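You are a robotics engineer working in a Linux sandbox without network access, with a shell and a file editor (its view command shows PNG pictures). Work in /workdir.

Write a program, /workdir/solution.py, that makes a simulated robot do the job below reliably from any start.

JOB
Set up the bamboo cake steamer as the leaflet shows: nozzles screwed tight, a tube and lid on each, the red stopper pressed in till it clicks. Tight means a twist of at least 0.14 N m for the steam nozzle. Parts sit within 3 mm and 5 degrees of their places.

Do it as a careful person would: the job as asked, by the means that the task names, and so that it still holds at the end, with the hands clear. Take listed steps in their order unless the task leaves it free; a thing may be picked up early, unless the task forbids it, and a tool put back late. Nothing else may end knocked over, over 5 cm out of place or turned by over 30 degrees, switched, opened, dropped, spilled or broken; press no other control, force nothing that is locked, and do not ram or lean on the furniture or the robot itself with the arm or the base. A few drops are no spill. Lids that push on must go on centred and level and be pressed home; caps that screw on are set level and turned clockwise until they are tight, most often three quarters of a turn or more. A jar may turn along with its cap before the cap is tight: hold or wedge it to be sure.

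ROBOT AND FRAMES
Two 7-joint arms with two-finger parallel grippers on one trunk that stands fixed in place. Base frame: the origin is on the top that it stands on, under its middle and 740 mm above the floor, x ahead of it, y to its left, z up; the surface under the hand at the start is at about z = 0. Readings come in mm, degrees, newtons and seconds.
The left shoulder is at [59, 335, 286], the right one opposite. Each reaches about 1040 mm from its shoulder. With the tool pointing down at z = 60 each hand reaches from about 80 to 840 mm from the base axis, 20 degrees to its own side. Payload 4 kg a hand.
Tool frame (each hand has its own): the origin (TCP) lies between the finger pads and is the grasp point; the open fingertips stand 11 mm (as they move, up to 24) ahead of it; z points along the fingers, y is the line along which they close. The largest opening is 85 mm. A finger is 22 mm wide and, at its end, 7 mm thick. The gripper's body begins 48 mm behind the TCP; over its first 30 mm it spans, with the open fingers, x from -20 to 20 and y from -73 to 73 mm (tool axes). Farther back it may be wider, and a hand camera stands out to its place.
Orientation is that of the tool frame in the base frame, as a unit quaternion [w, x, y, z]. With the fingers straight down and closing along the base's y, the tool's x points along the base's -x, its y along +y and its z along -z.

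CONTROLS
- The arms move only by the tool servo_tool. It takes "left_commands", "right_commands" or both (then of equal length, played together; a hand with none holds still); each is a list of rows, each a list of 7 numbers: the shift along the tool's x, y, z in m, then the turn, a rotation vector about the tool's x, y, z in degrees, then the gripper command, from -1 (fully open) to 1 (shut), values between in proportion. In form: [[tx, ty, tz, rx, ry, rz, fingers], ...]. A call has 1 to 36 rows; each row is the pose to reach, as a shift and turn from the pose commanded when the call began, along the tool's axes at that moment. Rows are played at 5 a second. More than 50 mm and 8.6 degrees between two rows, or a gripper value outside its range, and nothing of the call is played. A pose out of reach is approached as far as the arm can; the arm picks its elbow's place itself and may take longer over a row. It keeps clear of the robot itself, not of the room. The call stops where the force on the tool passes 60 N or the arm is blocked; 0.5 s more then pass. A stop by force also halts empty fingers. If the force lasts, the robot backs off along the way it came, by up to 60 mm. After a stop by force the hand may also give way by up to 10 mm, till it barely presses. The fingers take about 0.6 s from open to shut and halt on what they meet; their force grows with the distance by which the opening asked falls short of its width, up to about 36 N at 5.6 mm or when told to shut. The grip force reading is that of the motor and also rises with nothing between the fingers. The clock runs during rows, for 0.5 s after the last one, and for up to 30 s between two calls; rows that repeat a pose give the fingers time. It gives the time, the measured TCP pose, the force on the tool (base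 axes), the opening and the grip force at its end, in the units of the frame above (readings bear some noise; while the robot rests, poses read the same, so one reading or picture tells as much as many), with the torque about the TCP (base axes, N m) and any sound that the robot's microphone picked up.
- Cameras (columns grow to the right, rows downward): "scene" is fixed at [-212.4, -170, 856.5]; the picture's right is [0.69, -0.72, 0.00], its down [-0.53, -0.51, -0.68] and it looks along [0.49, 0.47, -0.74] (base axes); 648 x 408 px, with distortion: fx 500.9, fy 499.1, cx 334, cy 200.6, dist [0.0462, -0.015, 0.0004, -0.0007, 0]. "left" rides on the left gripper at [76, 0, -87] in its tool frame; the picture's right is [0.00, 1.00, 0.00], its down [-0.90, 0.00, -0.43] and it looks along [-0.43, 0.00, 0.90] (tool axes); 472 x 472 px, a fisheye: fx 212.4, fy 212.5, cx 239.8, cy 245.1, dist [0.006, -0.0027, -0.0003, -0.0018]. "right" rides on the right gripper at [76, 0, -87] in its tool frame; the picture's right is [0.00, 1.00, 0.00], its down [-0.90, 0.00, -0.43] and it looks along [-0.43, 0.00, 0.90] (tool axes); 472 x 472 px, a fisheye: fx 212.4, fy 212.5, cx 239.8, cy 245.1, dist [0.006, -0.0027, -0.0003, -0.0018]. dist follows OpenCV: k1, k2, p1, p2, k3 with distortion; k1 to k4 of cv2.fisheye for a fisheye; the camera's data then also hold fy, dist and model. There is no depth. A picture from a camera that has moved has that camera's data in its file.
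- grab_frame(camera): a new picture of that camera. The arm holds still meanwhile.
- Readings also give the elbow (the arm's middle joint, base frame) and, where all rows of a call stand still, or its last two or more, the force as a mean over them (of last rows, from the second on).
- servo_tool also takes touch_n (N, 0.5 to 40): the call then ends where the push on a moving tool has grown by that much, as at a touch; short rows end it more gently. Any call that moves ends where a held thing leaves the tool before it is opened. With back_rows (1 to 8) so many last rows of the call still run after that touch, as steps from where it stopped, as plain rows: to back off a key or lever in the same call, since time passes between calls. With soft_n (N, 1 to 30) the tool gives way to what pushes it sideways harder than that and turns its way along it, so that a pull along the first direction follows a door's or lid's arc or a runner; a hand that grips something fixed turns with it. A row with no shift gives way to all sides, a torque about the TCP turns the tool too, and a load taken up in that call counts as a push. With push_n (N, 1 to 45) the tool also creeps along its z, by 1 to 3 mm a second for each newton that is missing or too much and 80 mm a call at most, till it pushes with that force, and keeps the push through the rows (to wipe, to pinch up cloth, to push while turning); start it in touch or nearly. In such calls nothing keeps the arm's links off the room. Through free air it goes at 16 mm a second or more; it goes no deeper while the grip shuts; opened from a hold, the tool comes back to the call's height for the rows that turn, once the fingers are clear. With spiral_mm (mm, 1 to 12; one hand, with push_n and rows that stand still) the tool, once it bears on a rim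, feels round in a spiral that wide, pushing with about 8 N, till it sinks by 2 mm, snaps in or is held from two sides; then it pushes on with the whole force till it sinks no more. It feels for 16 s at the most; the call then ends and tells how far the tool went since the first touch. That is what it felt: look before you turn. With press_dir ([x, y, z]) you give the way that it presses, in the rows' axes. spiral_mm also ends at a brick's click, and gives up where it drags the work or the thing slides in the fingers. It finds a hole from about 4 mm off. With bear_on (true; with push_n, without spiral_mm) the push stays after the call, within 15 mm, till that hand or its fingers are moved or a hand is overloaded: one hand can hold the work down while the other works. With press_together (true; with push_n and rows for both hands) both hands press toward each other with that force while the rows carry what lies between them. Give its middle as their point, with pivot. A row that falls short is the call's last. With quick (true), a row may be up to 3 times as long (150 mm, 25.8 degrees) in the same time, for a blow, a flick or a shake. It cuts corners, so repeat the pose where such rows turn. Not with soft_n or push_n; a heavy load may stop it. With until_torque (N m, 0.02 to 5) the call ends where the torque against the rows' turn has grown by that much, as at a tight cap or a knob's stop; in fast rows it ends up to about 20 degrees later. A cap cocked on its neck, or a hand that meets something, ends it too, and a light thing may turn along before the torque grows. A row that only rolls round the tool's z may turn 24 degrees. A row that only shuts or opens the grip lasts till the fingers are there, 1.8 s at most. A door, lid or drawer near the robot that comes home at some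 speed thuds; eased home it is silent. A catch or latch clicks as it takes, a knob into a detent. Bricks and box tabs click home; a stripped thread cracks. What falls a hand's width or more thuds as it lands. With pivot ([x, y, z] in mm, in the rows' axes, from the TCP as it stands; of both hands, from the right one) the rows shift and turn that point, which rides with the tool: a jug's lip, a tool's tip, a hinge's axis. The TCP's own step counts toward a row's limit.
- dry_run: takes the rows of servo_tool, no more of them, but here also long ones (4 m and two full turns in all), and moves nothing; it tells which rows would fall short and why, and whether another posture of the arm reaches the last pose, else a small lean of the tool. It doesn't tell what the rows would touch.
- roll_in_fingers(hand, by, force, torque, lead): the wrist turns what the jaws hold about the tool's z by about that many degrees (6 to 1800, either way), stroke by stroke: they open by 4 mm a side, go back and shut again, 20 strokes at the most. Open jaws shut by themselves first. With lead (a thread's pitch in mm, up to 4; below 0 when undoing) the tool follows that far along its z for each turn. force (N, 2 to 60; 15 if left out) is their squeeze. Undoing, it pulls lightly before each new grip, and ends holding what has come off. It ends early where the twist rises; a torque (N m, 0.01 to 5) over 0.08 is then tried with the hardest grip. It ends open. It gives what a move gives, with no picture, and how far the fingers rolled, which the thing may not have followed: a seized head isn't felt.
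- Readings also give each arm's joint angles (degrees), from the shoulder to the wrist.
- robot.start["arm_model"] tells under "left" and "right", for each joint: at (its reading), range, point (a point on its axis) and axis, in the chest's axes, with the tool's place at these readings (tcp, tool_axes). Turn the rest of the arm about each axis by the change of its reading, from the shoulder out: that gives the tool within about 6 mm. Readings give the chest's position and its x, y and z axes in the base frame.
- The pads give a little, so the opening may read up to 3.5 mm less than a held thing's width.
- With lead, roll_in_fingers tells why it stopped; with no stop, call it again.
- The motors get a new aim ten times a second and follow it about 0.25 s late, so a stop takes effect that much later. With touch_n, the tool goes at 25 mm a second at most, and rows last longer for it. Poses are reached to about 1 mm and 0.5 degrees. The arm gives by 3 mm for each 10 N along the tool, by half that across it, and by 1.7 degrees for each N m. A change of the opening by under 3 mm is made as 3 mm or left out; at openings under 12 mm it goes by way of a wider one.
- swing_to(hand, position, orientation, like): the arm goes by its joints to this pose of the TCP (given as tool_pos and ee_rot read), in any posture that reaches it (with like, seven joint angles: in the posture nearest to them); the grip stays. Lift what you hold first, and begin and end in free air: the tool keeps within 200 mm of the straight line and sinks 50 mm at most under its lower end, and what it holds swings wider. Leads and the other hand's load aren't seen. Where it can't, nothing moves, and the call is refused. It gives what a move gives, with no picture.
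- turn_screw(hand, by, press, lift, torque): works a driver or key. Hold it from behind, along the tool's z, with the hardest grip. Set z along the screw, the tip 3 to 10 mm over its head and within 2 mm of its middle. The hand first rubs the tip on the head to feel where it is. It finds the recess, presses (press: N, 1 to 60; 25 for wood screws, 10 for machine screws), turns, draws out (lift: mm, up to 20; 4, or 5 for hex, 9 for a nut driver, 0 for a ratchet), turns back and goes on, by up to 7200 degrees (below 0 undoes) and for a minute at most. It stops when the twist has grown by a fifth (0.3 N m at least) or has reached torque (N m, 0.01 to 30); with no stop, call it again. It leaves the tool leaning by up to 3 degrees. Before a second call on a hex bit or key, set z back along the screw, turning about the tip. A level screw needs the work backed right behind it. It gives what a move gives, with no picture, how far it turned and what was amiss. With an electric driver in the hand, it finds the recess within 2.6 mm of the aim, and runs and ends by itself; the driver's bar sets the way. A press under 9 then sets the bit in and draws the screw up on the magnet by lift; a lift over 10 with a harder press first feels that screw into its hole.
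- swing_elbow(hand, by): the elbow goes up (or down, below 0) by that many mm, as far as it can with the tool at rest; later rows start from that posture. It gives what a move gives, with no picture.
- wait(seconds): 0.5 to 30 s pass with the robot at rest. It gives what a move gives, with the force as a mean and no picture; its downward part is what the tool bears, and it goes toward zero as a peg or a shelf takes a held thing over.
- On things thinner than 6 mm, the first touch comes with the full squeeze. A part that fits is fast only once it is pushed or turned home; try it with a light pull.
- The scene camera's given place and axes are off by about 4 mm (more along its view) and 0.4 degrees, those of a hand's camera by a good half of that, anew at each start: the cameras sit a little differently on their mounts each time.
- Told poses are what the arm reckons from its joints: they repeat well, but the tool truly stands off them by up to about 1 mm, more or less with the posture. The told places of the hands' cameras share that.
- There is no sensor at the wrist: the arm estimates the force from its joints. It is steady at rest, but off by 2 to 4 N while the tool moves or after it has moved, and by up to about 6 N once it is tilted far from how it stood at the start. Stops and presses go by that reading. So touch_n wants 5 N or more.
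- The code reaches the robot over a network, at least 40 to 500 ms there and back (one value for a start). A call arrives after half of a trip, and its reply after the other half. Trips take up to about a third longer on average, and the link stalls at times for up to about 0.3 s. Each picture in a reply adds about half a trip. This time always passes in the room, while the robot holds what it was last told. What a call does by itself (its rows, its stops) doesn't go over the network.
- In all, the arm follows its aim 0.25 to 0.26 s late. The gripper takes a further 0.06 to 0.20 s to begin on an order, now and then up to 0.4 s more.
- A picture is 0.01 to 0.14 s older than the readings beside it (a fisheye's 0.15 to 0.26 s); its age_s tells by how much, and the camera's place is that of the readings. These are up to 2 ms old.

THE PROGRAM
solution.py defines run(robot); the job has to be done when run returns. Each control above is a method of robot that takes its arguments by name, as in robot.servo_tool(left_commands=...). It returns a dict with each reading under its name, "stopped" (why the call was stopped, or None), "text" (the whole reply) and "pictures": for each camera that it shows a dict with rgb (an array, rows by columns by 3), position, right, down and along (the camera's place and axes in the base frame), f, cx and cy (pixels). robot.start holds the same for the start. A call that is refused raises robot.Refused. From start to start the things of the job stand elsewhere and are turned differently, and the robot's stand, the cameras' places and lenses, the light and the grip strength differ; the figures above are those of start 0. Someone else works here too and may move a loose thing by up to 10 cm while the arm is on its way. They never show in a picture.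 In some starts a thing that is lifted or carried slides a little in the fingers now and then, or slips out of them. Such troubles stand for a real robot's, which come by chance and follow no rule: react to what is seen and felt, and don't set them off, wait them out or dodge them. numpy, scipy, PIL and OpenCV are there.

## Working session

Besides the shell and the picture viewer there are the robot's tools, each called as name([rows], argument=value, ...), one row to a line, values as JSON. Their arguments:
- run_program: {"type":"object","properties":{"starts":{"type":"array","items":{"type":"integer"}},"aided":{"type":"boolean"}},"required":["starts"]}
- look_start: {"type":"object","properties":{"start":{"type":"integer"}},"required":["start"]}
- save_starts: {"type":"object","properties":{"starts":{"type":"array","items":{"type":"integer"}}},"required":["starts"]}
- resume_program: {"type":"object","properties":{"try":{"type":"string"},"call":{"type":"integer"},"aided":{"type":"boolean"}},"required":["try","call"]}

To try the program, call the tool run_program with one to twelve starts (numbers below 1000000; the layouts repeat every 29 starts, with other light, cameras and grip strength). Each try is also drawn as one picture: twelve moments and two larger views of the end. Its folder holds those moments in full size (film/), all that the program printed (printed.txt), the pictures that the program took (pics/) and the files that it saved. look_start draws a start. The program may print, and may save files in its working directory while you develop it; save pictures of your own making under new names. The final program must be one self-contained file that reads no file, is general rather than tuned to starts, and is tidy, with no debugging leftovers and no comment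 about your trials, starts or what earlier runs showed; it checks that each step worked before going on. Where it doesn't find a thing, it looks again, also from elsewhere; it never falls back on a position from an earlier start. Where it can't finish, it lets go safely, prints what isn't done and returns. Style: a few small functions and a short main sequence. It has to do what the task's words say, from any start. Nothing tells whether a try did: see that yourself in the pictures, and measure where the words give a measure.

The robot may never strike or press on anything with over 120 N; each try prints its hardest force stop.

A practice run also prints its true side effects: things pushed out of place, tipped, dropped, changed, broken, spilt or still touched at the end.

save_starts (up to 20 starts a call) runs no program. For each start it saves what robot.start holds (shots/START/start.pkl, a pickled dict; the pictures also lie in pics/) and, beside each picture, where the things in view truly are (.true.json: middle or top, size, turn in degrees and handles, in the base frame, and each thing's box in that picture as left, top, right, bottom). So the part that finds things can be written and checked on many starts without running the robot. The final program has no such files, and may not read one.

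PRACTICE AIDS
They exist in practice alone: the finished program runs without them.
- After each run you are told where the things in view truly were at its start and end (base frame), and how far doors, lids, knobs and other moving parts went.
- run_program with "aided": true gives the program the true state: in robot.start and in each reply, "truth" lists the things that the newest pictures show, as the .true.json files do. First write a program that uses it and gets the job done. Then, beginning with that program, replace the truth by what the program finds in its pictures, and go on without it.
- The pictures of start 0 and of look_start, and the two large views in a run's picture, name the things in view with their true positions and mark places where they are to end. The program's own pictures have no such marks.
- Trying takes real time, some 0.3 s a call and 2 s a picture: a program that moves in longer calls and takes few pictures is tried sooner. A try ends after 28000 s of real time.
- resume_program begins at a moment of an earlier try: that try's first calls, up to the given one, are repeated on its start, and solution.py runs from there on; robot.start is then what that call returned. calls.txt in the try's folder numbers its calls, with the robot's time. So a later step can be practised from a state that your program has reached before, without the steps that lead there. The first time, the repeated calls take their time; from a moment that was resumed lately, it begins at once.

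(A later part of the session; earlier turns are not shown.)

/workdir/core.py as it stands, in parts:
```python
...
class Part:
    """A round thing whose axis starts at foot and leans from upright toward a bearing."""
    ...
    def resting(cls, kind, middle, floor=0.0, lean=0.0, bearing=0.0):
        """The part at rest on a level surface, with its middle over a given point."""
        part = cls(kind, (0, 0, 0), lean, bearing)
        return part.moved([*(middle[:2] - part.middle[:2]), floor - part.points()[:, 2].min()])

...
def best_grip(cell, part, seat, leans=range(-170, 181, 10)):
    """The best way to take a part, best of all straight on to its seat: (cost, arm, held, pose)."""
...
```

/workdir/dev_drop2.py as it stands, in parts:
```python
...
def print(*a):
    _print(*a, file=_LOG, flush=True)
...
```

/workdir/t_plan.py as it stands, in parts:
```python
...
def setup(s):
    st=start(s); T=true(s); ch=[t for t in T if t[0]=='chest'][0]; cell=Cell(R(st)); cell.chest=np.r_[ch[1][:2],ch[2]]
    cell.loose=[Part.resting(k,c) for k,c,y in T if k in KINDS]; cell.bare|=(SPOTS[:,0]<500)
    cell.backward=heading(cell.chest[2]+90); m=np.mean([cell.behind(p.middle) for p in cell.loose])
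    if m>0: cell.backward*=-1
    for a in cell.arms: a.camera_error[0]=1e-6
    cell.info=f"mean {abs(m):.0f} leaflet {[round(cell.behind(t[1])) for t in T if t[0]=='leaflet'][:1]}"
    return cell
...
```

```bash
cd /workdir && cat src/e_skills.py
```

```text
# ---------------------------------------------------------------- looking round

def overlook(arm, point):
    """A pose high over a point, or as near as is in easy reach."""
    way = point - arm.shoulder
    return arm.outpost(arm.sign * bearing_of(way), np.clip(np.hypot(*way[:2]) - 20, 300, 560), 310)


def outlooks(cell):
    """The places from which to search, each with its arm: over the chest, then all over the table."""
    ends = [] if cell.chest is None else [along_chest(cell.chest, offset, 0) for offset in (0, -190, 190)]
    places = [(cell.working, overlook(cell.working, end)) for end in ends]
    return places + [(arm, arm.outpost(bearing, radius, 300)) for arm in cell.arms
                     for bearing, radius in ((35, 370), (-10, 330), (-60, 330), (-25, 520), (70, 330))]


def survey(cell, kinds, places):
    """Uses up one place after another until the chest and all parts of these kinds are found."""
    while places and cell.lacks(kinds):
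        arm, pose = places.pop(0)
        if not arm.strays(pose):
            arm.go(pose)
            cell.note(arm.look())


def calibrate(arm):
    """Finds how the hand's camera truly sits, and where the chest is, by looking at it from four sides."""
    cell = arm.cell
    spot = min((cell.top(seat).foot for seat in range(4)), key=lambda foot: abs(gap(foot, arm.shoulder) - 450))
    poses = [np.r_[spot[:2], 175, bearing_of(spot - arm.shoulder) + roll, 0] for roll in (-120, -40, 40, 120)]
    if any(arm.joints(pose) is None for pose in poses):
        return
    marks = []
    for pose in poses:
        arm.go(pose)
        view = arm.look()
        cell.note(view)
        found = {seat: sight(view, cell.top(seat), 20) for seat in range(4) if view.shows(cell.top(seat))}
        marks += [(view, seat, part.middle[2], view.project(part.middle)) for seat, part in found.items() if part]

    def misses(values):
        chest, error = cell.chest + values[:3], values[3:]
        return np.concatenate([view.mount(error).project(along_chest(chest, SEATS[seat], z)) - pixel
                               for view, seat, z, pixel in marks] + [error / (8, 8, 8, 1, 1, 1)])

    fit = least_squares(misses, np.zeros(9), loss="soft_l1", f_scale=0.3) if len(marks) > 5 else None
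    if fit is None or np.percentile(np.abs(fit.fun), 75) > 1:
        raise Setback("the chest is not where it was")
    cell.chest, arm.camera_error = cell.chest + fit.x[:3], fit.x[3:]


def find_chest_again(arm):
    """Looks for the chest from high over where it is thought to be. Tells whether it is found."""
    cell = arm.cell
    for offset in (0, -90, 90):
        arm.go(overlook(arm, along_chest(cell.chest, offset, 0)))
        chest = find_chest(arm.look(), cell.tops())
        if chest is not None:
            cell.chest = chest
            return True
    return False


def look_over(arm, seat):
    """Looks at a seat from just above, and strikes from the record what is missing there."""
    cell, view = arm.cell, arm.look()
    while len(cell.stacks[seat]) > 1 and match(view, cell.top(seat), 12)[0] < 0.3:
        cell.strike(seat)


# ---------------------------------------------------------------- picking and placing

def hover(part):
    """How far above its grip, and back from it, the hand looks at a part."""
    return max(60, 103 - part.at(KINDS[part.kind].grip)[2]), 0


def seat_stance(arm, held, seat):
    """The cost and the pose of setting a held part on a seat, and the way from there to where the hand looks."""
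    top, part = arm.cell.top(seat), arm.cell.seated(seat, held.kind, KINDS[held.kind].set_on)
    away = (top.at(top.length)[2] - part.foot[2] + 22, 45)
    if abs(held.lean) > 14:
        return np.inf, None, away
    return *arm.stance(held, part, spread(part), away), away


def best_grip(cell, part, seat, leans=range(-170, 181, 10)):
    """The best way to take a part, best of all straight on to its seat: (cost, arm, held, pose)."""
    ways = []
    for arm, lean in product(cell.arms, leans):
        held = grip_on(part, lean)
        cost, pose = arm.stance(held, part, spread(part), hover(part))
        if pose is not None:
            if not part.lean:
                cost += 2 * abs(pose[4]) + min(seat_stance(arm, held, seat)[0], 300)
            elif abs(swerve(part, pose[3])) > 20:
                cost += 800 + 2 * abs(pose[4])
            else:
                cost += 300 + 3 * shortfall(held) + 200 * (shortfall(held) > KINDS[part.kind].rights)
            cost += 15 * arm.is_at(arm.parking, 30) + 40 * (not arm.camera_error.any())
            ways.append((cost, arm, held, pose))
    return min(ways, key=lambda way: way[0], default=(np.inf, None, None, None))


def choose(cell, kind, seat):
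    """The next part of a kind, upset ones first and then from right to left, with the way to take it."""
    places = outlooks(cell)
    for _ in range(len(places)):
        survey(cell, [kind], places)
        parts = [part for part in cell.loose if part.kind == kind]
        for part in sorted(parts, key=lambda part: (part.foot[2] < 5, part.middle[1])):
            cost, *way = best_grip(cell, part, seat)
            if cost < np.inf:
                return part, *way
        cell.upset.add(kind)
        for part in parts:
            cell.forget(part)
    raise Unfinished(f"no {kind} is found within reach")


def approach(cell, kind, seat):
    """Brings a hand over a part and sights it from there. Gives the part, the arm, the grip and its pose."""
    for last in (False, False, True):
        part, arm, held, pose = choose(cell, kind, seat)
        arm.asked_opening = 85 if endwise(part, pose[3]) else spread(part)
        arm.go(raised(pose, *hover(part)))
        view = arm.look()
        cell.note(view)
        near = next((other for other in cell.loose if gap(other.middle, part.middle) < 35), part)
        exact = sight(view, part if last else near, 12)
        cell.forget(part)
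        cell.loose += [exact] if exact else []
        if exact and (exact.kind, exact.lean) == (kind, part.lean) and gap(exact.middle, part.middle) < 20:
            turned = wrap(exact.bearing - part.bearing, KINDS[kind].period) * (0 < part.lean < 180)
            pose = pose_for(held, exact, pose[3] + turned)
            hand = np.vstack(hand_blocks(arm.asked_opening, cut=10))
            if abs(turned) < 30 and room(hand, pose, cell.obstacles(arm, exact)) > 1:
                return exact, arm, held, pose
        cell.upset.add(kind)
    raise Setback(f"the {kind} is not as it was seen")


def pick(cell, kind, seat):
    """Takes a part of a kind. Gives the arm that holds it."""
    part, arm, held, pose = approach(cell, kind, seat)
    if arm.follow([raised(pose, *hover(part)), pose], touch_n=9):
        cell.upset.add(kind)
        raise Setback("the fingers met something")
    arm.set_fingers(0)
    cell.forget(part)
    pose = arm.pose()
    arm.held = held.moved((part.middle - pose[:3]) @ turn(*pose[3:]) * (1, 0, 1) - held.middle)
    arm.origin = (part, pose)
    arm.check_hold()
    return arm


def slide(arm, view):
    """How far the held part has slid across the line of sight since it was gripped."""
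    part = arm.held.carried(view.pose)
    ray = (part.middle - view.eye) / np.linalg.norm(part.middle - view.eye)
    across = np.cross(ray, heading(view.pose[3] + 90))
    values, quality = fit_edges(view, lambda values: part.moved(values @ [across, ray]), (10, 10), (8, 5, 3, 2))
    return abs(values[0]) if quality > 0.35 else np.inf


def let_go(arm, rise):
    """Opens the fingers and draws the hand up."""
    arm.held = None
    arm.set_fingers(arm.read("opening") + 22)
    arm.follow([raised(arm.pose(), rise)])


def free_spots(arm, seat):
    """Bare places on the table, those on the way to a seat first."""
    cell = arm.cell
    beside, _ = distances(SPOTS, np.array([row for row in cell.obstacles(arm) if row[6] > 0]))
    spots = SPOTS[cell.bare & (beside.min(axis=1) > 50) & (cell.behind(SPOTS) < 0)]
    return sorted(spots, key=lambda spot: gap(spot, cell.top(seat).foot) + gap(spot, arm.pose()))


def landings(arm, seat, rest, askew):
    """Ways to let the held part go so that it comes to rest at a lean: (cost with the next grip, part, pose)."""
    held = arm.held
    wanted = np.copysign(rest, held.lean) - held.lean
    most = np.clip(wanted, *PITCH_RANGE)
    slants = wanted - np.copysign(np.arange(abs(most), -1, -9), most)
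    slants = slants[abs(slants) <= (30 if rest else KINDS[held.kind].rights)]
    spots, bearings = free_spots(arm, seat)[::4 if rest else 1], range(0, 360 if 0 < rest < 180 else 1, 45)
    for slant, spot, bearing in product(slants, spots, bearings):
        part = Part.resting(held.kind, spot, 0, rest, bearing)
        cost, pose = arm.stance(held.moved(0, lean=slant), part.moved([0, 0, 12]), arm.read("opening") + 22, (50, 0))
        if cost < 100:
            part = part.moved(0, bearing=askew)
            yield cost + best_grip(arm.cell, part, seat, range(-140, 81, 10) if rest else (0, -10, 10))[0], part, pose


def resting_place(arm, seat):
    """Where to put the held part for a better grip, as near upright as can be: (part, pose).
    Failing all else, it is the place from which it was taken."""
    taken, pose = arm.origin
    askew, least, best = swerve(taken, pose[3]), np.inf, arm.origin
    rests = sorted({0, min(KINDS[taken.kind].rests[0], taken.lean), taken.lean})
    for rest in rests if abs(askew) < 20 else rests[1:]:
        for cost, *way in islice(landings(arm, seat, rest, askew), 160 if 0 < rest < 180 else 40):
            least, best = (cost, way) if cost < least else (least, best)
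            if least < (545 if rest else 160):
                break
        if least < np.inf:
            break
    return best


def set_down(arm, seat):
    """Lowers the held part until it or a fingertip is on the table, and lets it go."""
    part, pose = resting_place(arm, seat)
    points = np.r_[arm.held.points(), hand_blocks(arm.read("opening"))[0]] @ turn(*pose[3:]).T
    pose[2] = part.points()[:, 2].min() - points[:, 2].min() - 0.5
    arm.go(raised(pose, 25))
    arm.follow([pose], touch_n=6)
    let_go(arm, 80)
    arm.cell.loose.append(part)


def lower(arm, pose, height):
    """Lowers the held part from a height to a pose, feeling round on the seat's rim. Tells whether it got there."""
    arm.follow([raised(pose, height)])
    if not arm.follow([raised(pose, height - 16)], touch_n=10):
        arm.follow([raised(pose, -6)], touch_n=7)
        if arm.pose()[2] > pose[2] + 3:
            arm.servo([arm.pose()] * 2, push_n=8, spiral_mm=4, press_dir=(-arm.tool_axes()[2]).tolist())
    if arm.pose()[2] > pose[2] + 3:
        arm.follow([raised(pose, height)])
        return False
    return True


def insert(arm, seat):
    """Sights a seat and the held part, and sets the part on. Tells whether it went on."""
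    cell, kind = arm.cell, arm.held.kind
    _, pose, away = seat_stance(arm, arm.held, seat)
    if pose is None or arm.origin[0].lean or abs(arm.read("opening") - KINDS[kind].width) > 4:
        return False
    arm.go(raised(pose, *away))
    view = arm.look()
    found = sight(view, cell.top(seat), 20)
    if found is None:
        find_chest_again(arm)
        return False
    cell.chest[:2] += (found.foot - cell.top(seat).foot)[:2]
    pose = pose_for(arm.held, cell.seated(seat, kind, KINDS[kind].set_on), pose[3])
    return slide(arm, view) < 3 and lower(arm, pose, away[0])


def bring(cell, kind, seat):
    """Takes a part of a kind and sets it on a seat."""
    arm = cell.working if cell.working.held else pick(cell, kind, seat)
    cell.heard = ""
    if not insert(arm, seat):
        set_down(arm, seat)
        raise Setback("it needs a new grip")
    cell.stacks[seat].append(kind)
    let_go(arm, 30 if kind in FASTENINGS else 60)


# ---------------------------------------------------------------- making fast

def reach(cell, holds, part, opening, height):
    """Brings a hand to some height over a part on the chest. Gives its arm, and its pose at the part."""
    ways = [(*arm.stance(held, part, opening, (60, 0)), arm) for arm, held in product(cell.arms, holds)]
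    _, pose, arm = min(ways, key=lambda way: way[0] + 200 * (way[2] is not cell.working))
    if pose is None:
        raise Unfinished(f"the {part.kind} is out of reach")
    arm.asked_opening = opening
    arm.go(raised(pose, height))
    return arm, pose


def press_stopper(cell, seat):
    """Presses the stopper down with the shut fingertips, ever harder. Tells whether it clicked."""
    stopper = cell.top(seat)
    tips = [Part("stopper", (0, 0, -24) - stopper.length * turn(0, lean)[:, 2], lean) for lean in (0, -10, 10)]
    arm, pose = reach(cell, tips, stopper, 0, 20)
    arm.follow([raised(pose, -6)], touch_n=6)
    for force in (20, 33, 45):
        if force == 20 or "snap" not in cell.heard:
            arm.servo([arm.pose()] * 6, push_n=force)
    arm.follow([raised(pose, 10)])
    arm.asked_opening = spread(stopper)
    arm.follow([raised(pose, 45)])
    return "snap" in cell.heard


def screw_nozzle(cell, seat):
    """Turns the nozzle on a seat clockwise. Tells whether the twist rose to well over what counts as tight."""
    nozzle = cell.seated(seat, "nozzle", 87)
    for _ in range(4):
        arm, pose = reach(cell, [grip_on(nozzle, 0)], nozzle, spread(nozzle), 30)
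        if arm.follow([pose], touch_n=9):
            break
        reply = cell.call("roll_in_fingers", hand=arm.side, by=720, force=20, torque=TIGHT, lead=LEAD)
        arm.set_fingers(spread(nozzle))
        if "rose to" in reply["text"]:
            arm.follow([raised(arm.pose(), 60)])
            return True
        arm.follow([raised(arm.pose(), 30)])
    arm.follow([raised(pose, 60)])
    return False


FASTENINGS = {"stopper": press_stopper, "nozzle": screw_nozzle}


# ---------------------------------------------------------------- the job

def look_round(cell):
    for arm in cell.arms:
        if not arm.is_at(arm.parking, 30):
            arm.swing(arm.parking)
    survey(cell, KINDS, outlooks(cell))
    if cell.chest is None or not find_chest_again(min(cell.arms, key=lambda arm: gap(arm.shoulder, cell.chest))):
        cell.chest = None
        raise Setback("the chest is not found")
    cell.backward = heading(cell.chest[2] + 90)
    if sum(cell.behind(part.middle) for part in cell.loose) > 0:
        cell.backward *= -1
    for arm in cell.arms:
        calibrate(arm)


def fit(cell, kind, seat):
    """Brings a part of a kind to a seat, unless it is there already, and makes it fast."""
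    if kind not in cell.stacks[seat]:
        bring(cell, kind, seat)
    elif cell.working.held:
        set_down(cell.working, seat)
    if kind in FASTENINGS and not FASTENINGS[kind](cell, seat):
        cell.strike(seat)
        raise Setback("it is not fast")
    look_over(cell.working, seat)
    if kind not in cell.stacks[seat]:
        raise Setback("it is not on its seat")
    cell.done.add((kind, seat))


def inspect(cell):
    """Makes sure that each tube still stands with its lid on."""
    for seat in cell.studs()[::-1]:
        lid = cell.seated(seat, "lid")
        arm, _ = reach(cell, [grip_on(lid, 0)], lid, 64, 60)
        look_over(arm, seat)


def stand_back(cell):
    """Puts down what is held and takes the hands away."""
    if cell.working.held:
        set_down(cell.working, 0)
    cell.working.go(cell.working.parking)


def recover(cell):
    """After a setback: draws the working hand up and looks at what is below it."""
    arm = cell.working
    if not arm.held:
        arm.set_fingers(max(arm.read("opening"), 60))
    arm.follow([raised(arm.pose(), max(260 - arm.pose()[2], 0))])
    cell.note(arm.look())


def persist(cell, step, *arguments):
    """Takes a step, and takes it again after each setback. Tells whether it was done."""
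    for attempt in range(ATTEMPTS):
        try:
            if attempt:
                recover(cell)
            step(cell, *arguments)
            return True
        except (Setback, Unfinished) as trouble:
            print(step.__name__, *arguments, "-", trouble)
            if isinstance(trouble, Unfinished):
                break
    return False


def run(robot):
    cell = Cell(robot)
    going = persist(cell, look_round)
    for _ in range(3):
        if going and cell.steps_left():
            going = all(persist(cell, fit, *step) for step in cell.steps_left()) and persist(cell, inspect)
    persist(cell, stand_back)
    for kind, seat in cell.steps_left():
        print(f"Not done: the {kind} on seat {seat}")
```

```bash
cd /workdir && cat src/c_world.py
```

```text
# ---------------------------------------------------------------- the work place

class Cell:
    """The robot with its latest readings, and what is known of the things before it."""

    def __init__(self, robot):
        self.robot, self.readings, self.heard = robot, dict(robot.start), ""
        self.arms = [Arm(self, "left"), Arm(self, "right")]
        self.working = self.arms[0]
        self.chest, self.backward, self.loose, self.views, self.upset = None, None, [], [], set()
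        self.bare = np.zeros(len(SPOTS), bool)
        self.stacks, self.done = [["neck"], ["stud"], ["stud"], ["stud"]], set()
        for arm in self.arms:
            self.note(arm.view(robot.start["pictures"][arm.side]))

    def call(self, control, **arguments):
        try:
            reply = getattr(self.robot, control)(**arguments)
        except self.robot.Refused as refusal:
            raise Setback(f"{control} was refused: {refusal}") from refusal
        self.readings.update(reply)
        self.heard += str(reply.get("heard") or "")
        return reply

    def studs(self):
        """The seats of the nozzles, from right to left."""
        return (1, 2, 3) if self.chest is None or heading(self.chest[2])[1] < 0 else (3, 2, 1)

    def steps_left(self):
        steps = [("stopper", 0), *product(("nozzle", "tube", "lid"), self.studs())]
        return [step for step in steps if step not in self.done]

    def behind(self, points):
        """How far points are beyond the middle line of the chest, toward the leaflet."""
        return (points - along_chest(self.chest, 0, 0)) @ self.backward

    def leaflet(self):
        """The stretch behind the chest in which the leaflet stands, as a list of obstacles."""
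        return [] if self.backward is None else [(*(self.chest + 290 * self.backward), 300, 120, 0, 265)]

    def seated(self, seat, kind, z=None):
        """A part on a seat, with its foot at home or at a given height."""
        return Part(kind, along_chest(self.chest, SEATS[seat], z or HOME[kind]))

    def fitted(self):
        stacks = [] if self.chest is None else self.stacks
        return [self.seated(seat, kind) for seat, stack in enumerate(stacks) for kind in stack]

    def tops(self):
        return [stack[-1] for stack in self.stacks]

    def top(self, seat):
        return self.seated(seat, self.tops()[seat])

    def strike(self, seat):
        """Takes the top part of a seat off the record, so that it is looked for again."""
        kind = self.stacks[seat].pop()
        self.upset.add(kind)
        self.done.discard((kind, seat))

    def note(self, view):
        """Takes what a picture shows into the record: the chest, if it isn't known, loose parts and bare table."""
        views = [view]
        if self.chest is None:
            self.views.append(view)
            self.chest, self.loose, views = find_chest(view, self.tops()), [], self.views
        for each in views:
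            self.revise(each)
        self.note_landings(view)
        self.bare |= sample(view.masks["table"] * view.clear, view.project(SPOTS[:, None] + RING)).mean(axis=1) > 0.9

    def note_landings(self, view):
        """A part that slipped out may have landed on a seat. A level nozzle stays there; all else is set on anew."""
        for seat, kind in enumerate(map(TAKES.get, self.tops())):
            level = self.seated(seat, kind, KINDS[kind].set_on) if kind in self.upset else None
            if level and view.is_close(level) and view.shows(level) and (part := find_landed(view, level)):
                self.forget(part)
                if kind == "nozzle" and not part.lean:
                    self.stacks[seat].append(kind)
                    raise Setback("a nozzle has landed on a stud")
                self.loose.append(part)

    def revise(self, view):
        """Brings the list of loose parts up to date. Fallen ones are easily fancied, so they need close looks."""
        fitted = sum(self.stacks, [])
        wanted = {kind for kind in KINDS if fitted.count(kind) < KINDS[kind].count}
        self.upset &= wanted
        self.loose = [part for part in self.loose if part.kind in wanted
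                      and not (part.lean and view.is_close(part) and view.shows(part))]
        for part in find_parts(view, self):
            rivals = [other for other in self.loose if other.kind != part.kind and gap(other.middle, part.middle) < 35]
            if not (part.lean and rivals) or view.is_close(part):
                self.forget(part)
                self.loose.append(part)

    def forget(self, part):
        self.loose = [other for other in self.loose if gap(other.middle, part.middle) > 35]

    def lacks(self, kinds):
        """Whether the chest or any part of these kinds has yet to be found."""
        known = [part.kind for part in self.loose] + sum(self.stacks, [])
        return self.chest is None or any(known.count(kind) < KINDS[kind].count for kind in kinds)

    def obstacles(self, arm, but=None):
        """All that an arm must keep off, but for what is in one part's place, as rows like those of STAND."""
        rows = STAND + [(0, 0, 0, 2000, 2000, 0, 0)] + [(*each.shoulder[:2], 0, 0, 0, 60, 340) for each in self.arms]
        rows += [(*each.parking[:2], 0, 0, 0, 120, 900) for each in self.arms if each is not arm]
        if self.chest is not None:
            rows += [(*self.chest, *PLATE_HALF, 0, PLATE_Z), (*self.chest, *HANDLE_HALF, 0, HANDLE_Z)]
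        rows += [(*part.middle[:2], part.bearing, np.sin(np.radians(part.lean)) * part.length / 2, 0,
                  max(band[1] for band in BANDS[part.kind]), part.points()[:, 2].max())
                 for part in self.loose + self.fitted() if but is None or gap(part.middle, but.middle) > 20]
        return np.array(rows)


def distances(points, obstacles):
    """How far each point is beside, and how far above, each obstacle."""
    x, y, yaw, length, width, rim, top = obstacles.T
    local = np.subtract.outer(points[:, 0] + 1j * points[:, 1], x + 1j * y) * np.exp(-1j * np.radians(yaw))
    beside = np.hypot(np.maximum(abs(local.real) - length, 0), np.maximum(abs(local.imag) - width, 0)) - rim
    return beside, np.subtract.outer(points[:, 2], top)


def room(points, pose, obstacles):
    """The least room round points of a hand at a pose. What they just pass over counts as well clear."""
    beside, above = distances(pose[:3] + points @ turn(*pose[3:]).T, obstacles)
    return np.maximum(beside, above + 20 * (above > 7)).min()


def in_steps(corners, shift, angle):
    """Straight lines through corners, cut into steps of no more than a shift and an angle."""
    steps = [corners[0]]
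    for corner in corners[1:]:
        change = corner - steps[-1]
        count = max(np.linalg.norm(change[:3]) / shift, np.hypot(*change[3:]) / angle)
        steps += list(np.linspace(steps[-1], corner, int(count) + 2)[1:])
    return steps


def raised(pose, up, back=0.0):
    """The pose higher up, and drawn back from its camera side."""
    return pose + np.r_[-back * heading(pose[3])[:2], up, 0, 0]


def swerve(part, yaw):
    """By how much a lying part is turned from a bearing."""
    return wrap(part.bearing - yaw, 180) if 0 < part.lean < 180 else 0.0


def endwise(part, yaw):
    """Whether a hand at this yaw would close on the ends of a lying tube."""
    return part.kind == "tube" and abs(swerve(part, yaw)) > 80


def spread(part):
    """The opening with which the fingers go down round a part."""
    return (KINDS[part.kind].girth if part.lean else KINDS[part.kind].width) + 22


def grip_on(part, lean):
    """A part in the hand's own frame as it is to be gripped, leaning by so much from the hand's axis."""
    kind, axis = KINDS[part.kind], turn(0, lean)[:, 2]
    if part.lean:
        return Part(part.kind, (0, 0, 0.4 * kind.girth - 27) - kind.waist * axis, lean)
    return Part(part.kind, (0, 0, -12) - (kind.grip + 11 * (abs(axis).sum() - 1)) * axis, lean)


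def shortfall(held):
    """By how much a held part still leans when the hand has pitched it as near upright as is easy."""
    return abs(held.lean + np.clip(-held.lean, *EASY_PITCH))


def pose_for(held, part, yaw):
    """The pose at which what the hand holds is in the place of a part."""
    lean = np.copysign(part.lean, np.cos(np.radians(yaw - part.bearing)))
    pitch = wrap(lean - held.lean, KINDS[part.kind].period)
    return np.r_[part.middle - turn(yaw, pitch) @ held.middle, yaw, pitch]
```

```bash
cd /workdir && cat t48.py; cat t_plan.py | head -50; cat runs/030_start411/printed.txt | tail -30; cat src/b_vision.py
```

```text
from logs import *
cell=Cell.__new__(Cell); cell.chest,cell.stacks,cell.upset=np.array([450,155,82.]),[['neck','stopper'],['stud'],['stud'],['stud']],{'nozzle'}
P=Part('nozzle',(12,263,0))
for f in sorted(glob.glob('runs/030_start411/pics/*_[lr]*.png'))[14:]:
    v=view_of(f,60)
    print(f[-13:-4],v.pose.round(),'shows',v.shows(P),'dist',round(gap(P.middle,v.eye)),[(p.kind,p.middle.round(),p.lean) for p in find_parts(v,cell) if gap(p.middle,P.middle)<60] if v.shows(P) else '')
from core import *; from data import *; import time,sys
np.set_printoptions(precision=0,suppress=True)
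class R:
    Refused=KeyError
    def __init__(s,st): s.start=st
def setup(s):
    st=start(s); T=true(s); ch=[t for t in T if t[0]=='chest'][0]; cell=Cell(R(st)); cell.chest=np.r_[ch[1][:2],ch[2]]
    cell.loose=[Part.resting(k,c) for k,c,y in T if k in KINDS]; cell.bare|=(SPOTS[:,0]<500)
    cell.backward=heading(cell.chest[2]+90); m=np.mean([cell.behind(p.middle) for p in cell.loose])
    if m>0: cell.backward*=-1
    for a in cell.arms: a.camera_error[0]=1e-6
    cell.info=f"mean {abs(m):.0f} leaflet {[round(cell.behind(t[1])) for t in T if t[0]=='leaflet'][:1]}"
    return cell
if __name__=='__main__':
  for s in range(29):
    cell=setup(s); line=''; t0=time.time()
    for kind, seat in cell.steps_left():
        P=sorted((p for p in cell.loose if p.kind==kind),key=lambda p:p.middle[1])
        if not P: line+=' ??'; cell.stacks[seat].append(kind); continue
        part=P[0]; cost,arm,held,pose=best_grip(cell,part,seat)
        cell.forget(part)
        if arm is None: line+=f' NONE({kind},{part.middle})'
        else:
            line+=f' {arm.side[0]}{held.lean or ""}'+(f'[{cost:.0f}]' if cost>70 and cost<300 else '')
            if seat_stance(arm,held,seat)[1] is None:
                cell.readings[arm.side+'_tool_pos']=pose[:3]; arm.held=held; arm.origin=(part,pose)
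                p,_=resting_place(arm,seat); line+=f'->{p.foot[:2]}' if p is not part else '->NOSPOT'
        cell.stacks[seat].append(kind)
    print(s,cell.info,line,f'{time.time()-t0:.1f}s')
fit nozzle 3 - the nozzle is not in the fingers
fit nozzle 1 - no nozzle is found within reach
Not done: the nozzle on seat 1
Not done: the tube on seat 3
Not done: the tube on seat 2
Not done: the tube on seat 1
Not done: the lid on seat 3
Not done: the lid on seat 2
Not done: the lid on seat 1

# ---------------------------------------------------------------- shapes

def turn(yaw, pitch=0.0):
    cos_z, sin_z, cos_y, sin_y = cos(radians(yaw)), sin(radians(yaw)), cos(radians(pitch)), sin(radians(pitch))
    return np.array([[cos_z * cos_y, -sin_z, cos_z * sin_y], [sin_z * cos_y, cos_z, sin_z * sin_y], [-sin_y, 0, cos_y]])


def heading(yaw):
    return turn(yaw)[:, 0]


def bearing_of(vector):
    return np.degrees(np.arctan2(vector[1], vector[0]))


def wrap(angle, period=360):
    return (angle + period / 2) % period - period / 2


def gap(a, b):
    """Level distance between two points."""
    return float(np.hypot(a[0] - b[0], a[1] - b[1]))


@lru_cache
def band_points(band, count):
    angles = np.linspace(0, 2 * np.pi, count, endpoint=False)
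    return np.vstack([np.c_[r * np.cos(angles), r * np.sin(angles), np.full(count, z)]
                      for z, r in (band[0:2], band[2:4])])


@lru_cache
def hand_blocks(opening, cut=0.0):
    """Points that fill the hand, in its own frame: two pads, two links, the palm, the cameras, the wrist."""
    pad, tip = opening / 2, 24 - 13 * (opening / 85) ** 2
    slabs = [((-11, 11, pad, pad + 9, cut - tip), (-11, 11, pad, pad + 14, 38 - tip)),
             ((-19, 19, pad, pad + 27, 42 - tip), (-19, 19, 10, 73, 72))]
    slabs += [[(back, front, -outer, -inner, z) for back, front, inner, outer, z in slab] for slab in slabs]
    slabs += [((-20, 20, -35, 35, 48), (-38, 38, -38, 38, 100)), ((-54, 100, -25, 25, 82), (-54, 100, -45, 45, 170)),
              ((-45, 45, -45, 45, 170), (-45, 45, -45, 45, HAND))]
    return [np.array([(x, y, z) for back, front, left, right, z in np.linspace(*slab, 4)
                      for x in np.linspace(back, front, 5) for y in np.linspace(left, right, 3)]) for slab in slabs]


class Part:
    """A round thing whose axis starts at foot and leans from upright toward a bearing."""

    def __init__(self, kind, foot, lean=0.0, bearing=0.0):
        self.kind, self.foot, self.lean, self.bearing = kind, np.array(foot, float), lean, bearing
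        self.axes = turn(bearing, lean)
        self.length = BANDS[kind][-1][2]
        self.middle = self.at(self.length / 2)

    @classmethod
    def resting(cls, kind, middle, floor=0.0, lean=0.0, bearing=0.0):
        """The part at rest on a level surface, with its middle over a given point."""
        part = cls(kind, (0, 0, 0), lean, bearing)
        return part.moved([*(middle[:2] - part.middle[:2]), floor - part.points()[:, 2].min()])

    def at(self, height):
        return self.foot + height * self.axes[:, 2]

    def place(self, local):
        return self.foot + local @ self.axes.T

    def points(self):
        return self.place(np.vstack([band_points(band, 12) for band in BANDS[self.kind]]))

    def moved(self, shift, lean=0.0, bearing=0.0):
        """The part shifted, and turned about its middle."""
        lean, bearing = self.lean + lean, self.bearing + bearing
        return Part(self.kind, self.middle + shift - turn(bearing, lean)[:, 2] * self.length / 2, lean, bearing)

    def carried(self, pose):
        """Where a part given in a hand's own frame is with the hand at a pose."""
        return Part(self.kind, pose[:3] + turn(*pose[3:]) @ self.foot, self.lean + pose[4], pose[3])


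def along_chest(chest, offset, z):
    """The point at a given height over the middle line of the chest, which is (x, y, yaw)."""
    return np.array([chest[0], chest[1], z]) + offset * heading(chest[2])


def on_plate(chest, point):
    return bool(np.all(np.abs((point - along_chest(chest, 0, 0)) @ turn(chest[2]))[:2] < PLATE_HALF))


# ---------------------------------------------------------------- pictures

def sample(image, pixels):
    return map_coordinates(image, [pixels[..., 1], pixels[..., 0]], order=1)


def colour_layers(rgb):
    """How warm, how red and how light each pixel is beside the table, which is the bluest thing in view."""
    shades = np.log(rgb + 6)
    warm, light = shades[..., 0] - shades[..., 2], shades.mean(axis=2)
    lit = light > np.percentile(light, 85) - 0.7
    shades -= np.median(shades[lit & (warm < np.percentile(warm[lit], 12) + 0.06)], axis=0)
    return shades[..., 0] - shades[..., 2], shades[..., 0] - shades[..., 1], shades.mean(axis=2)


def colour_masks(warm, red, light):
    table = (warm < 0.16) & (red < 0.1) & (light > -1.0)
    is_red = (red > 0.55) & (red > 0.62 * warm)
    yellow, dark = ((warm > 0.62) | (warm - red > 0.27) & (light > 0.25)) & ~is_red, light < -0.55
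    sunk = cv2.morphologyEx(light, cv2.MORPH_BLACKHAT, np.ones((25, 25)))
    usual = cv2.medianBlur(np.uint8(np.clip(warm * 100, 0, 255)), 41) / 100
    masks = dict(table=table, red=is_red, yellow=yellow, dark=dark | (sunk > 0.5), brass=warm > usual + 0.15,
                 steel=~(table | yellow | is_red | dark), bamboo=(warm > 0.35) & ~is_red,
                 knob=~(yellow | is_red) & (dark | (sunk > 0.4)))
    return {name: mask.astype(np.float32) for name, mask in masks.items()}


class View:
    """A picture of a hand's fisheye, taken at a pose and with an opening of that hand."""

    def __init__(self, picture, pose, opening, error):
        self.picture, self.pose = picture, pose
        self.mount(error)
        smooth = cv2.GaussianBlur(picture["rgb"].astype(np.float32), (0, 0), 0.7)
        self.layers, self.masks = cv2.split(smooth), colour_masks(*colour_layers(smooth))
        rows, columns = np.indices(self.layers[0].shape)
        self.clear = np.float32(np.hypot(columns - picture["cx"], rows - picture["cy"]) < 1.06 * picture["f"])
        for block in hand_blocks(opening)[:5]:
            self.clear *= 1 - cv2.dilate(self.shadow(pose[:3] + block @ turn(*pose[3:]).T), np.ones((5, 5)))

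    def mount(self, error):
        """Corrects the told place of the camera by a shift and a turn in its own axes."""
        told = np.array([self.picture[name] for name in ("right", "down", "along")])
        self.eye = self.picture["position"] + error[:3] @ told
        self.axes = Rotation.from_rotvec(error[3:], degrees=True).as_matrix() @ told
        return self

    def stretch(self, angle):
        return np.polyval([*self.picture["dist"][::-1], 1], angle ** 2)

    def project(self, points):
        lens, local = self.picture, (points - self.eye) @ self.axes.T
        aside = np.hypot(local[..., 0], local[..., 1]) + 1e-9
        angle = np.minimum(np.arctan2(aside, local[..., 2]), 1.6)
        scale = angle * self.stretch(angle) / aside
        return local[..., :2] * scale[..., None] * (lens["f"], lens["fy"]) + (lens["cx"], lens["cy"])

    def locate(self, pixel, z):
        """Where the ray of a pixel meets the height z."""
        lens = self.picture
        flat = (np.array(pixel) - (lens["cx"], lens["cy"])) / (lens["f"], lens["fy"])
        angle = radius = np.hypot(*flat) + 1e-9
        for _ in range(4):
            angle = radius / self.stretch(angle)
        ray = np.r_[flat / radius * np.sin(angle), np.cos(angle)] @ self.axes
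        return self.eye + ray * (z - self.eye[2]) / min(ray[2], -1e-3)

    def scale(self, point):
        """Pixels for each mm at a point."""
        return self.picture["f"] / np.linalg.norm(point - self.eye)

    def shadow(self, points):
        """The mask of the pixels that a convex body covers."""
        return cv2.fillConvexPoly(np.zeros_like(self.clear), cv2.convexHull(np.int32(self.project(points))), 1)

    def share(self, colour, points):
        """The share of the points that show in a colour."""
        return sample(self.masks[colour], self.project(points)).mean()

    def shows(self, part):
        """Whether a part would be in plain view."""
        return sample(self.clear, self.project(part.points())).mean() > 0.9

    def is_close(self, part):
        return np.linalg.norm(part.middle - self.eye) < 330

    def blobs(self, colour):
        """The middle pixel and the radius of each blob of a colour."""
        depth = cv2.distanceTransform(np.uint8(self.masks[colour] * self.clear), cv2.DIST_L2, 3)
        depth = cv2.GaussianBlur(depth, (0, 0), 1)
        return [(pixel[::-1], depth[tuple(pixel)])
                for pixel in np.argwhere((depth == maximum_filter(depth, 11)) & (depth > 0.5))]

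    def outlines(self, part):
        """The convex outline of each band, the farthest first: (colour, points on the part, pixels)."""
        level = (self.eye - part.foot) @ part.axes[:, 2]
        found = []
        for band in sorted(BANDS[part.kind], key=lambda band: -max(band[0] - level, level - band[2])):
            local = band_points(band, 48)
            pixels = self.project(part.place(local)).astype(np.float32)
            hull = cv2.convexHull(pixels, returnPoints=False)[:, 0]
            found.append((band[4], local[hull], pixels[hull]))
        return found


# ---------------------------------------------------------------- finding things

def match(view, part, search, ground=None):
    """Slides the part's colours, and those of the ground round it, over the picture by up to search mm.
    Gives the best score, from 0 to 1, and the part at that place."""
    outlines, scale = view.outlines(part), view.scale(part.middle)
    pixels = np.vstack([outline[2] for outline in outlines])
    rim, reach = 2 + max(2, round(4 * scale)), round(search * scale)
    corner = np.floor(pixels.min(axis=0)).astype(int) - rim - 1
    size = np.ceil(pixels.max(axis=0)).astype(int) + rim + 2 - corner
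    colours = sorted({outline[0] for outline in outlines})
    labels = np.zeros(size[::-1], np.uint8)
    for colour, _, outline in outlines:
        cv2.fillConvexPoly(labels, np.int32((outline - corner) * 16), colours.index(colour) + 1, shift=4)
    regions = [(colour, np.maximum(cv2.GaussianBlur(np.float32(labels == index + 1), (0, 0), 1.2) - 0.6, 0))
               for index, colour in enumerate(colours)]
    distance = cv2.distanceTransform(np.uint8(labels == 0), cv2.DIST_L2, 3)
    regions += [(ground, np.float32((distance > 2) & (distance <= rim)))] if ground else []
    window = np.float32([[1, 0, reach - corner[0]], [0, 1, reach - corner[1]]])
    score = np.ones((2 * reach + 1, 2 * reach + 1))
    for colour, region in regions:
        if np.count_nonzero(region) > 0.03 * np.count_nonzero(labels):
            patch = cv2.warpAffine(view.masks[colour], window, tuple(map(int, size + 2 * reach)))
            score *= cv2.matchTemplate(patch, region / region.sum(), cv2.TM_CCORR)
    shift = np.array(cv2.minMaxLoc(cv2.GaussianBlur(score, (0, 0), 1.5))[3])
    middle = view.locate(view.project(part.middle) + shift - reach, part.middle[2])
    return score[shift[1], shift[0]], part.moved(middle - part.middle)


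def edges(view, part, search):
    """Pairs the part's outline with the nearest sharp edges. Gives points on the part, the outline's normals
    there, the edges' pixels, and the number of points that were tried."""
    outlines, points, normals = view.outlines(part), [], []
    for index, (colour, local, pixels) in enumerate(outlines):
        covers = [other[2] for k, other in enumerate(outlines) if k > index or (k < index and other[0] == colour)]
        for a, b, p, q in zip(local, np.roll(local, -1, axis=0), pixels, np.roll(pixels, -1, axis=0)):
            length = np.linalg.norm(q - p) + 1e-6
            normal = np.array([q[1] - p[1], p[0] - q[0]]) / length
            count = max(1, round(length / 3))
            for t in (np.arange(count) + 0.5) / count:
                outside = tuple(map(float, p + t * (q - p) + normal))
                if all(cv2.pointPolygonTest(cover, outside, False) < 0 for cover in covers):
                    points.append(a + t * (b - a))
                    normals.append(normal)
    points, normals = np.array(points), np.array(normals)
    pixels = view.project(part.place(points))
    steps = np.arange(-search - 1, search + 1.01, 0.25)
    lines = pixels[:, None] + steps[:, None] * normals[:, None]
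    red, green, blue = (sample(layer, lines) for layer in view.layers)
    profiles = np.array([red - blue, red - green, 0.6 * green]) / (green.mean(axis=1, keepdims=True) + 20)
    slope = np.linalg.norm(profiles[..., 8:] - profiles[..., :-8], axis=0)
    steps, rows = steps[4:-4], np.arange(len(points))
    best = np.argmax(slope * np.exp(-0.5 * (steps / search) ** 2), axis=1)
    weights = np.maximum(slope - 0.7 * slope[rows, best, None], 0) * (np.abs(steps - steps[best, None]) <= 1.5)
    found = pixels + (weights @ steps / (weights.sum(axis=1) + 1e-9))[:, None] * normals
    clear = sample(view.clear, pixels) > 0.9
    sharp = clear & (slope[rows, best] > 0.08) & (np.abs(steps[best]) < search)
    return points[sharp], normals[sharp], found[sharp], clear.sum()


def fit_edges(view, model, spread, searches=(5, 3, 2)):
    """Finds the values, about 0 within spread, for which the part model(values) lies on the picture's edges.
    Gives them, and how well its outline then lies on the edges, from 0 to 1."""
    def misses(trial):
        return ((view.project(model(trial).place(points)) - found) * normals).sum(axis=1)

    values = np.zeros(len(spread))
    for search in searches:
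        points, normals, found, tried = edges(view, model(values), search)
        values = least_squares(lambda trial: np.r_[misses(trial), trial / spread], values, loss="cauchy",
                               f_scale=search / 4, x_scale=spread, max_nfev=12).x
    return values, np.exp(-misses(values) ** 2).sum() / max(tried, 20)


def settle(view, part, search, ground=None):
    """Fits a part to the picture by its colours and then by its edges. Gives the score of each, and the part."""
    score, near = match(view, part, search, ground)

    def model(values):
        return near.moved([*values[:2], 0], bearing=values[2])

    values, quality = fit_edges(view, model, (10, 10, 20))
    return score, quality, model(values)


def sight(view, part, search):
    """The exact place of a part that is close by and within search mm of where it is expected, or None."""
    score, quality, exact = settle(view, part, search)
    return exact if score > 0.3 and quality > 0.35 else None


def guesses(view, kind, seed, floor, lean):
    """The likely ways in which a part with a given lean may rest near a pixel: (score, part)."""
    ground = "steel" if floor else "table"
    middle = view.locate(seed, Part.resting(kind, np.zeros(3), floor, lean).middle[2])
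    bearings = np.linspace(0, KINDS[kind].period, 15 if 0 < lean < 180 else 1, endpoint=False)
    ways = sorted((match(view, Part.resting(kind, middle, floor, lean, bearing), 28, ground) for bearing in bearings),
                  key=lambda way: -way[0])
    fits = [settle(view, part, 6, ground) for score, part in ways[:3] if score > KINDS[kind].seen]
    return [(score * quality * (0.7 if lean == 180 else 1), part) for score, quality, part in fits]


def candidates(view, chest, upset, taken):
    """Scored guesses at the blobs not yet taken. Kinds that may be upset are also tried fallen and on the chest."""
    for colour, kinds, radius in (("yellow", ("tube", "nozzle"), 4), ("red", ("stopper",), 1.5), ("knob", ("lid",), 2)):
        for (seed, size), kind in product(view.blobs(colour), kinds):
            up = kind in upset and on_plate(chest, view.locate(seed, PLATE_Z + 15))
            spot = view.locate(seed, PLATE_Z * up + 15)
            near = gap(spot, view.eye) < 1.6 * (view.eye[2] - PLATE_Z * up)
            if (near and radius < size / view.scale(spot) < 28 and not taken[seed[1], seed[0]]
                    and (up or view.share("table", spot + RING) > 0.3)):
                for lean in (0, *KINDS[kind].rests) if kind in upset else (0,):
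                    yield from guesses(view, kind, seed, PLATE_Z * up, lean)


def find_parts(view, cell):
    """The loose parts in a picture: the best guesses that do not overlap."""
    parts, taken = [], sum((view.shadow(part.points()) for part in cell.fitted()), 1 - view.clear)
    for score, part in sorted(candidates(view, cell.chest, cell.upset, taken), key=lambda guess: -guess[0]):
        area = view.shadow(part.points())
        if score > KINDS[part.kind].seen and np.count_nonzero(area * taken) < 0.3 * area.sum():
            parts.append(part)
            taken += area
    return parts


def find_landed(view, level):
    """The part that is on a seat, either where it would be if level, or cocked. None if the seat is free."""
    ways = [level] + [level.moved(aside * heading(bearing) + (0, 0, up), lean, bearing)
                      for (lean, aside, up), bearing in product(COCKED.get(level.kind, ()), range(0, 360, 30))]
    fits = [(*settle(view, way, 3), way) for way in ways]
    score, quality, part, _ = max(fits, key=lambda fit: fit[0] * fit[1] - gap(fit[2].middle, fit[3].middle) / 20)
    return part if score * quality > 0.4 else None


def find_chest(view, tops):
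    """Looks for the kinds on top of the four seats in a row on a plain plate. Gives the chest or None."""
    first, last = ([view.locate(seed, z) for seed, _ in view.blobs(colour)] for colour, z in map(BLOBS.get, tops[1::2]))
    length = np.linspace(-145, 145, 12)
    plate, beyond, end = (np.array(list(product(xs, ys, [0])))
                          for xs, ys in ((length, (-55, 55)), (length, (-100, 100)), ((128, 140), (-55, -40, 40, 55))))
    best, least = None, 0.5
    for a, b in product(first, last):
        if abs(gap(a, b) - (SEATS[1] - SEATS[3])) < 8:
            chest = np.r_[((a + b) / 2 - SEATS[2] * heading(bearing_of(a - b)))[:2], bearing_of(a - b)]
            centre, axes = along_chest(chest, 0, PLATE_Z), turn(chest[2])
            score = view.share("steel", centre + plate @ axes.T) ** 2
            score *= view.share("steel", centre + end @ axes.T) > 0.5
            score *= min(view.share("table", centre + beyond @ axes.T) / 0.25, 1)
            for offset, kind in zip(SEATS, tops):
                if score > least:
                    colours, quality, _ = settle(view, Part(kind, along_chest(chest, offset, HOME[kind])), 6)
                    score *= colours * (quality > 0.35)
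            best, least = (chest, score) if score > least else (best, least)
    return best
```

```bash
cd /workdir && cat > t49.py <<'EOF'
from t_plan import *
from multiprocessing import Pool
cell=setup(5); cell.loose=[]
def f(a):
    x,y,kind,lean=a
    p=Part.resting(kind,np.array([x,y,0.]),0,lean,30)
    cell.loose=[p]
    c,arm,held,pose=best_grip(cell,p,1)
    return '.' if arm is None else arm.side[0].upper() if not held.lean else arm.side[0]
xs=range(260,-141,-20); ys=range(560,-21,-20)
for kind,lean in (('nozzle',0),('tube',90)):
    with Pool(8) as P: r=P.map(f,[(x,y,kind,lean) for x in xs for y in ys])
    print(kind,lean,'y from',ys[0],'to',ys[-1])
    for i,x in enumerate(xs): print(f'{x:5d}',' '.join(r[i*len(ys):(i+1)*len(ys)]))
EOF
nproc; time python t49.py
```

```text
2
nozzle 0 y from 560 to -20
  260 L L L L L l l l l l l l r r r R R R R L L L R R L L L L L L
  240 L L L l l l l l l r r r r r r r r R R R R L L L L L L L L L
  220 L L l l l l l l l r r r r R R r r r r R R R L L L R R R L L
  200 L L l l l l l l r r r r r r r r R r r r R R L L L L L L L L
  180 L l l l l l l l l l r r r r r r r R r r r R R L L L L L L L
  160 L l l l l l l l l l l l l r r r r r R R R R R L L L L L L L
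  140 l l l l l l l l l l l l l l l r r r r R R R R R L L L L L L
  120 l l l l l l l l l l . . . . l l r r r r R R R R L L L L L L
  100 l l l l l l l l l . . . . . . l l r r r R R R R L L L l l l
   80 l l l l l l l l . . . . . . . . l r r r R R R R L L r r . l
   60 l l l l l l l l . . . . . . . . l l r r r r r r r r . . . .
   40 l l l l l l l l . . . . . . . . l l r r r r r r r r . . . .
   20 l l l l l l l l . . . . . . . . l r l r r r r r r . . . . .
    0 l l l l l l l l l . . . . . . . l l r r r r r r . . . . . .
  -20 l l l l l l l l l . . . . . . . l l r r r r r r . . . . . .
  -40 L l l l l l l l l . . . . . . . . l r r r r r r . . . . . .
  -60 l l l l l l l l l l . . . . . . . l r r r r r . . . . . . .
  -80 . L l l l l l l . l . . . . . . r r r r r r r . . . . . . .
 -100 . . l l l l l l l . . . . . r r r r r r r r r . . . . . . .
 -120 . . l l l l l l l . . . . r r r r r r r r r r r . . . . . .
 -140 . . . l l l l . l . . l . . . . r r . r r . r . . . . . . .
tube 90 y from 560 to -20
  260 l l l l l l l l l l l r r r r r r r r r r r r r l l l l l l
  240 l l l l l l l l l l l l r r r r r r r r r r r r r l l l l l
  220 l l l l l l l l l l l l l l l r r r r r r r r r r l l l l l
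  200 l l l l l l l l l l l l l l l l r r r r r r r r r l l l l l
  180 l l l l l l l l l l l l l l l l r r r r r r r r r r l l l l
  160 l l l l l l l l l l l l l l l l r r r r r r r r r r r r r r
  140 l l l l l l l l l l . . . . l r r r r r r r r r r r r r r r
  120 l l l l l l l l . . . . . . . . r r r r r r r r r r r r r r
  100 l l l l l l l l . . . . . . . . l r r r r r r r r r r r r r
   80 l l l l l l l . . . . . . . . . . l r r r r r r r r r r r l
   60 l l l l l l l . . . . . . . . . . l r r r r r r r r r . l .
   40 l l l l l l l . . . . . . . . . . l r r r r r r r r . . . .
   20 l l l l l l l l . . . . . . . . . r l r r r r r r . . . . .
    0 l l l l l l l l . . . . . . . . l l l r r r r r . . . . . .
  -20 l l l l l l l l . . . . . . . . l l . r r r r r . . . . . .
  -40 l l l l l l l l . . . . . . . . . . r r r r r . . . . . . .
  -60 l l l l l l l l . . . . . . . . . . r r r r r . . . . . . .
  -80 . l l l l l l l . . . . . . . . . r r r r r r . . . . . . .
 -100 . . l l l l l l l . . . . . . . . . r r r r r . . . . . . .
 -120 . . l l l l l l l . . . . . . . . . r r r r r r . . . . . .
 -140 . . . l l l l . l . . . . . . . . . . r r . r . . . . . . .
real	0m32.997s
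user	1m0.981s
sys	0m0.409s
```

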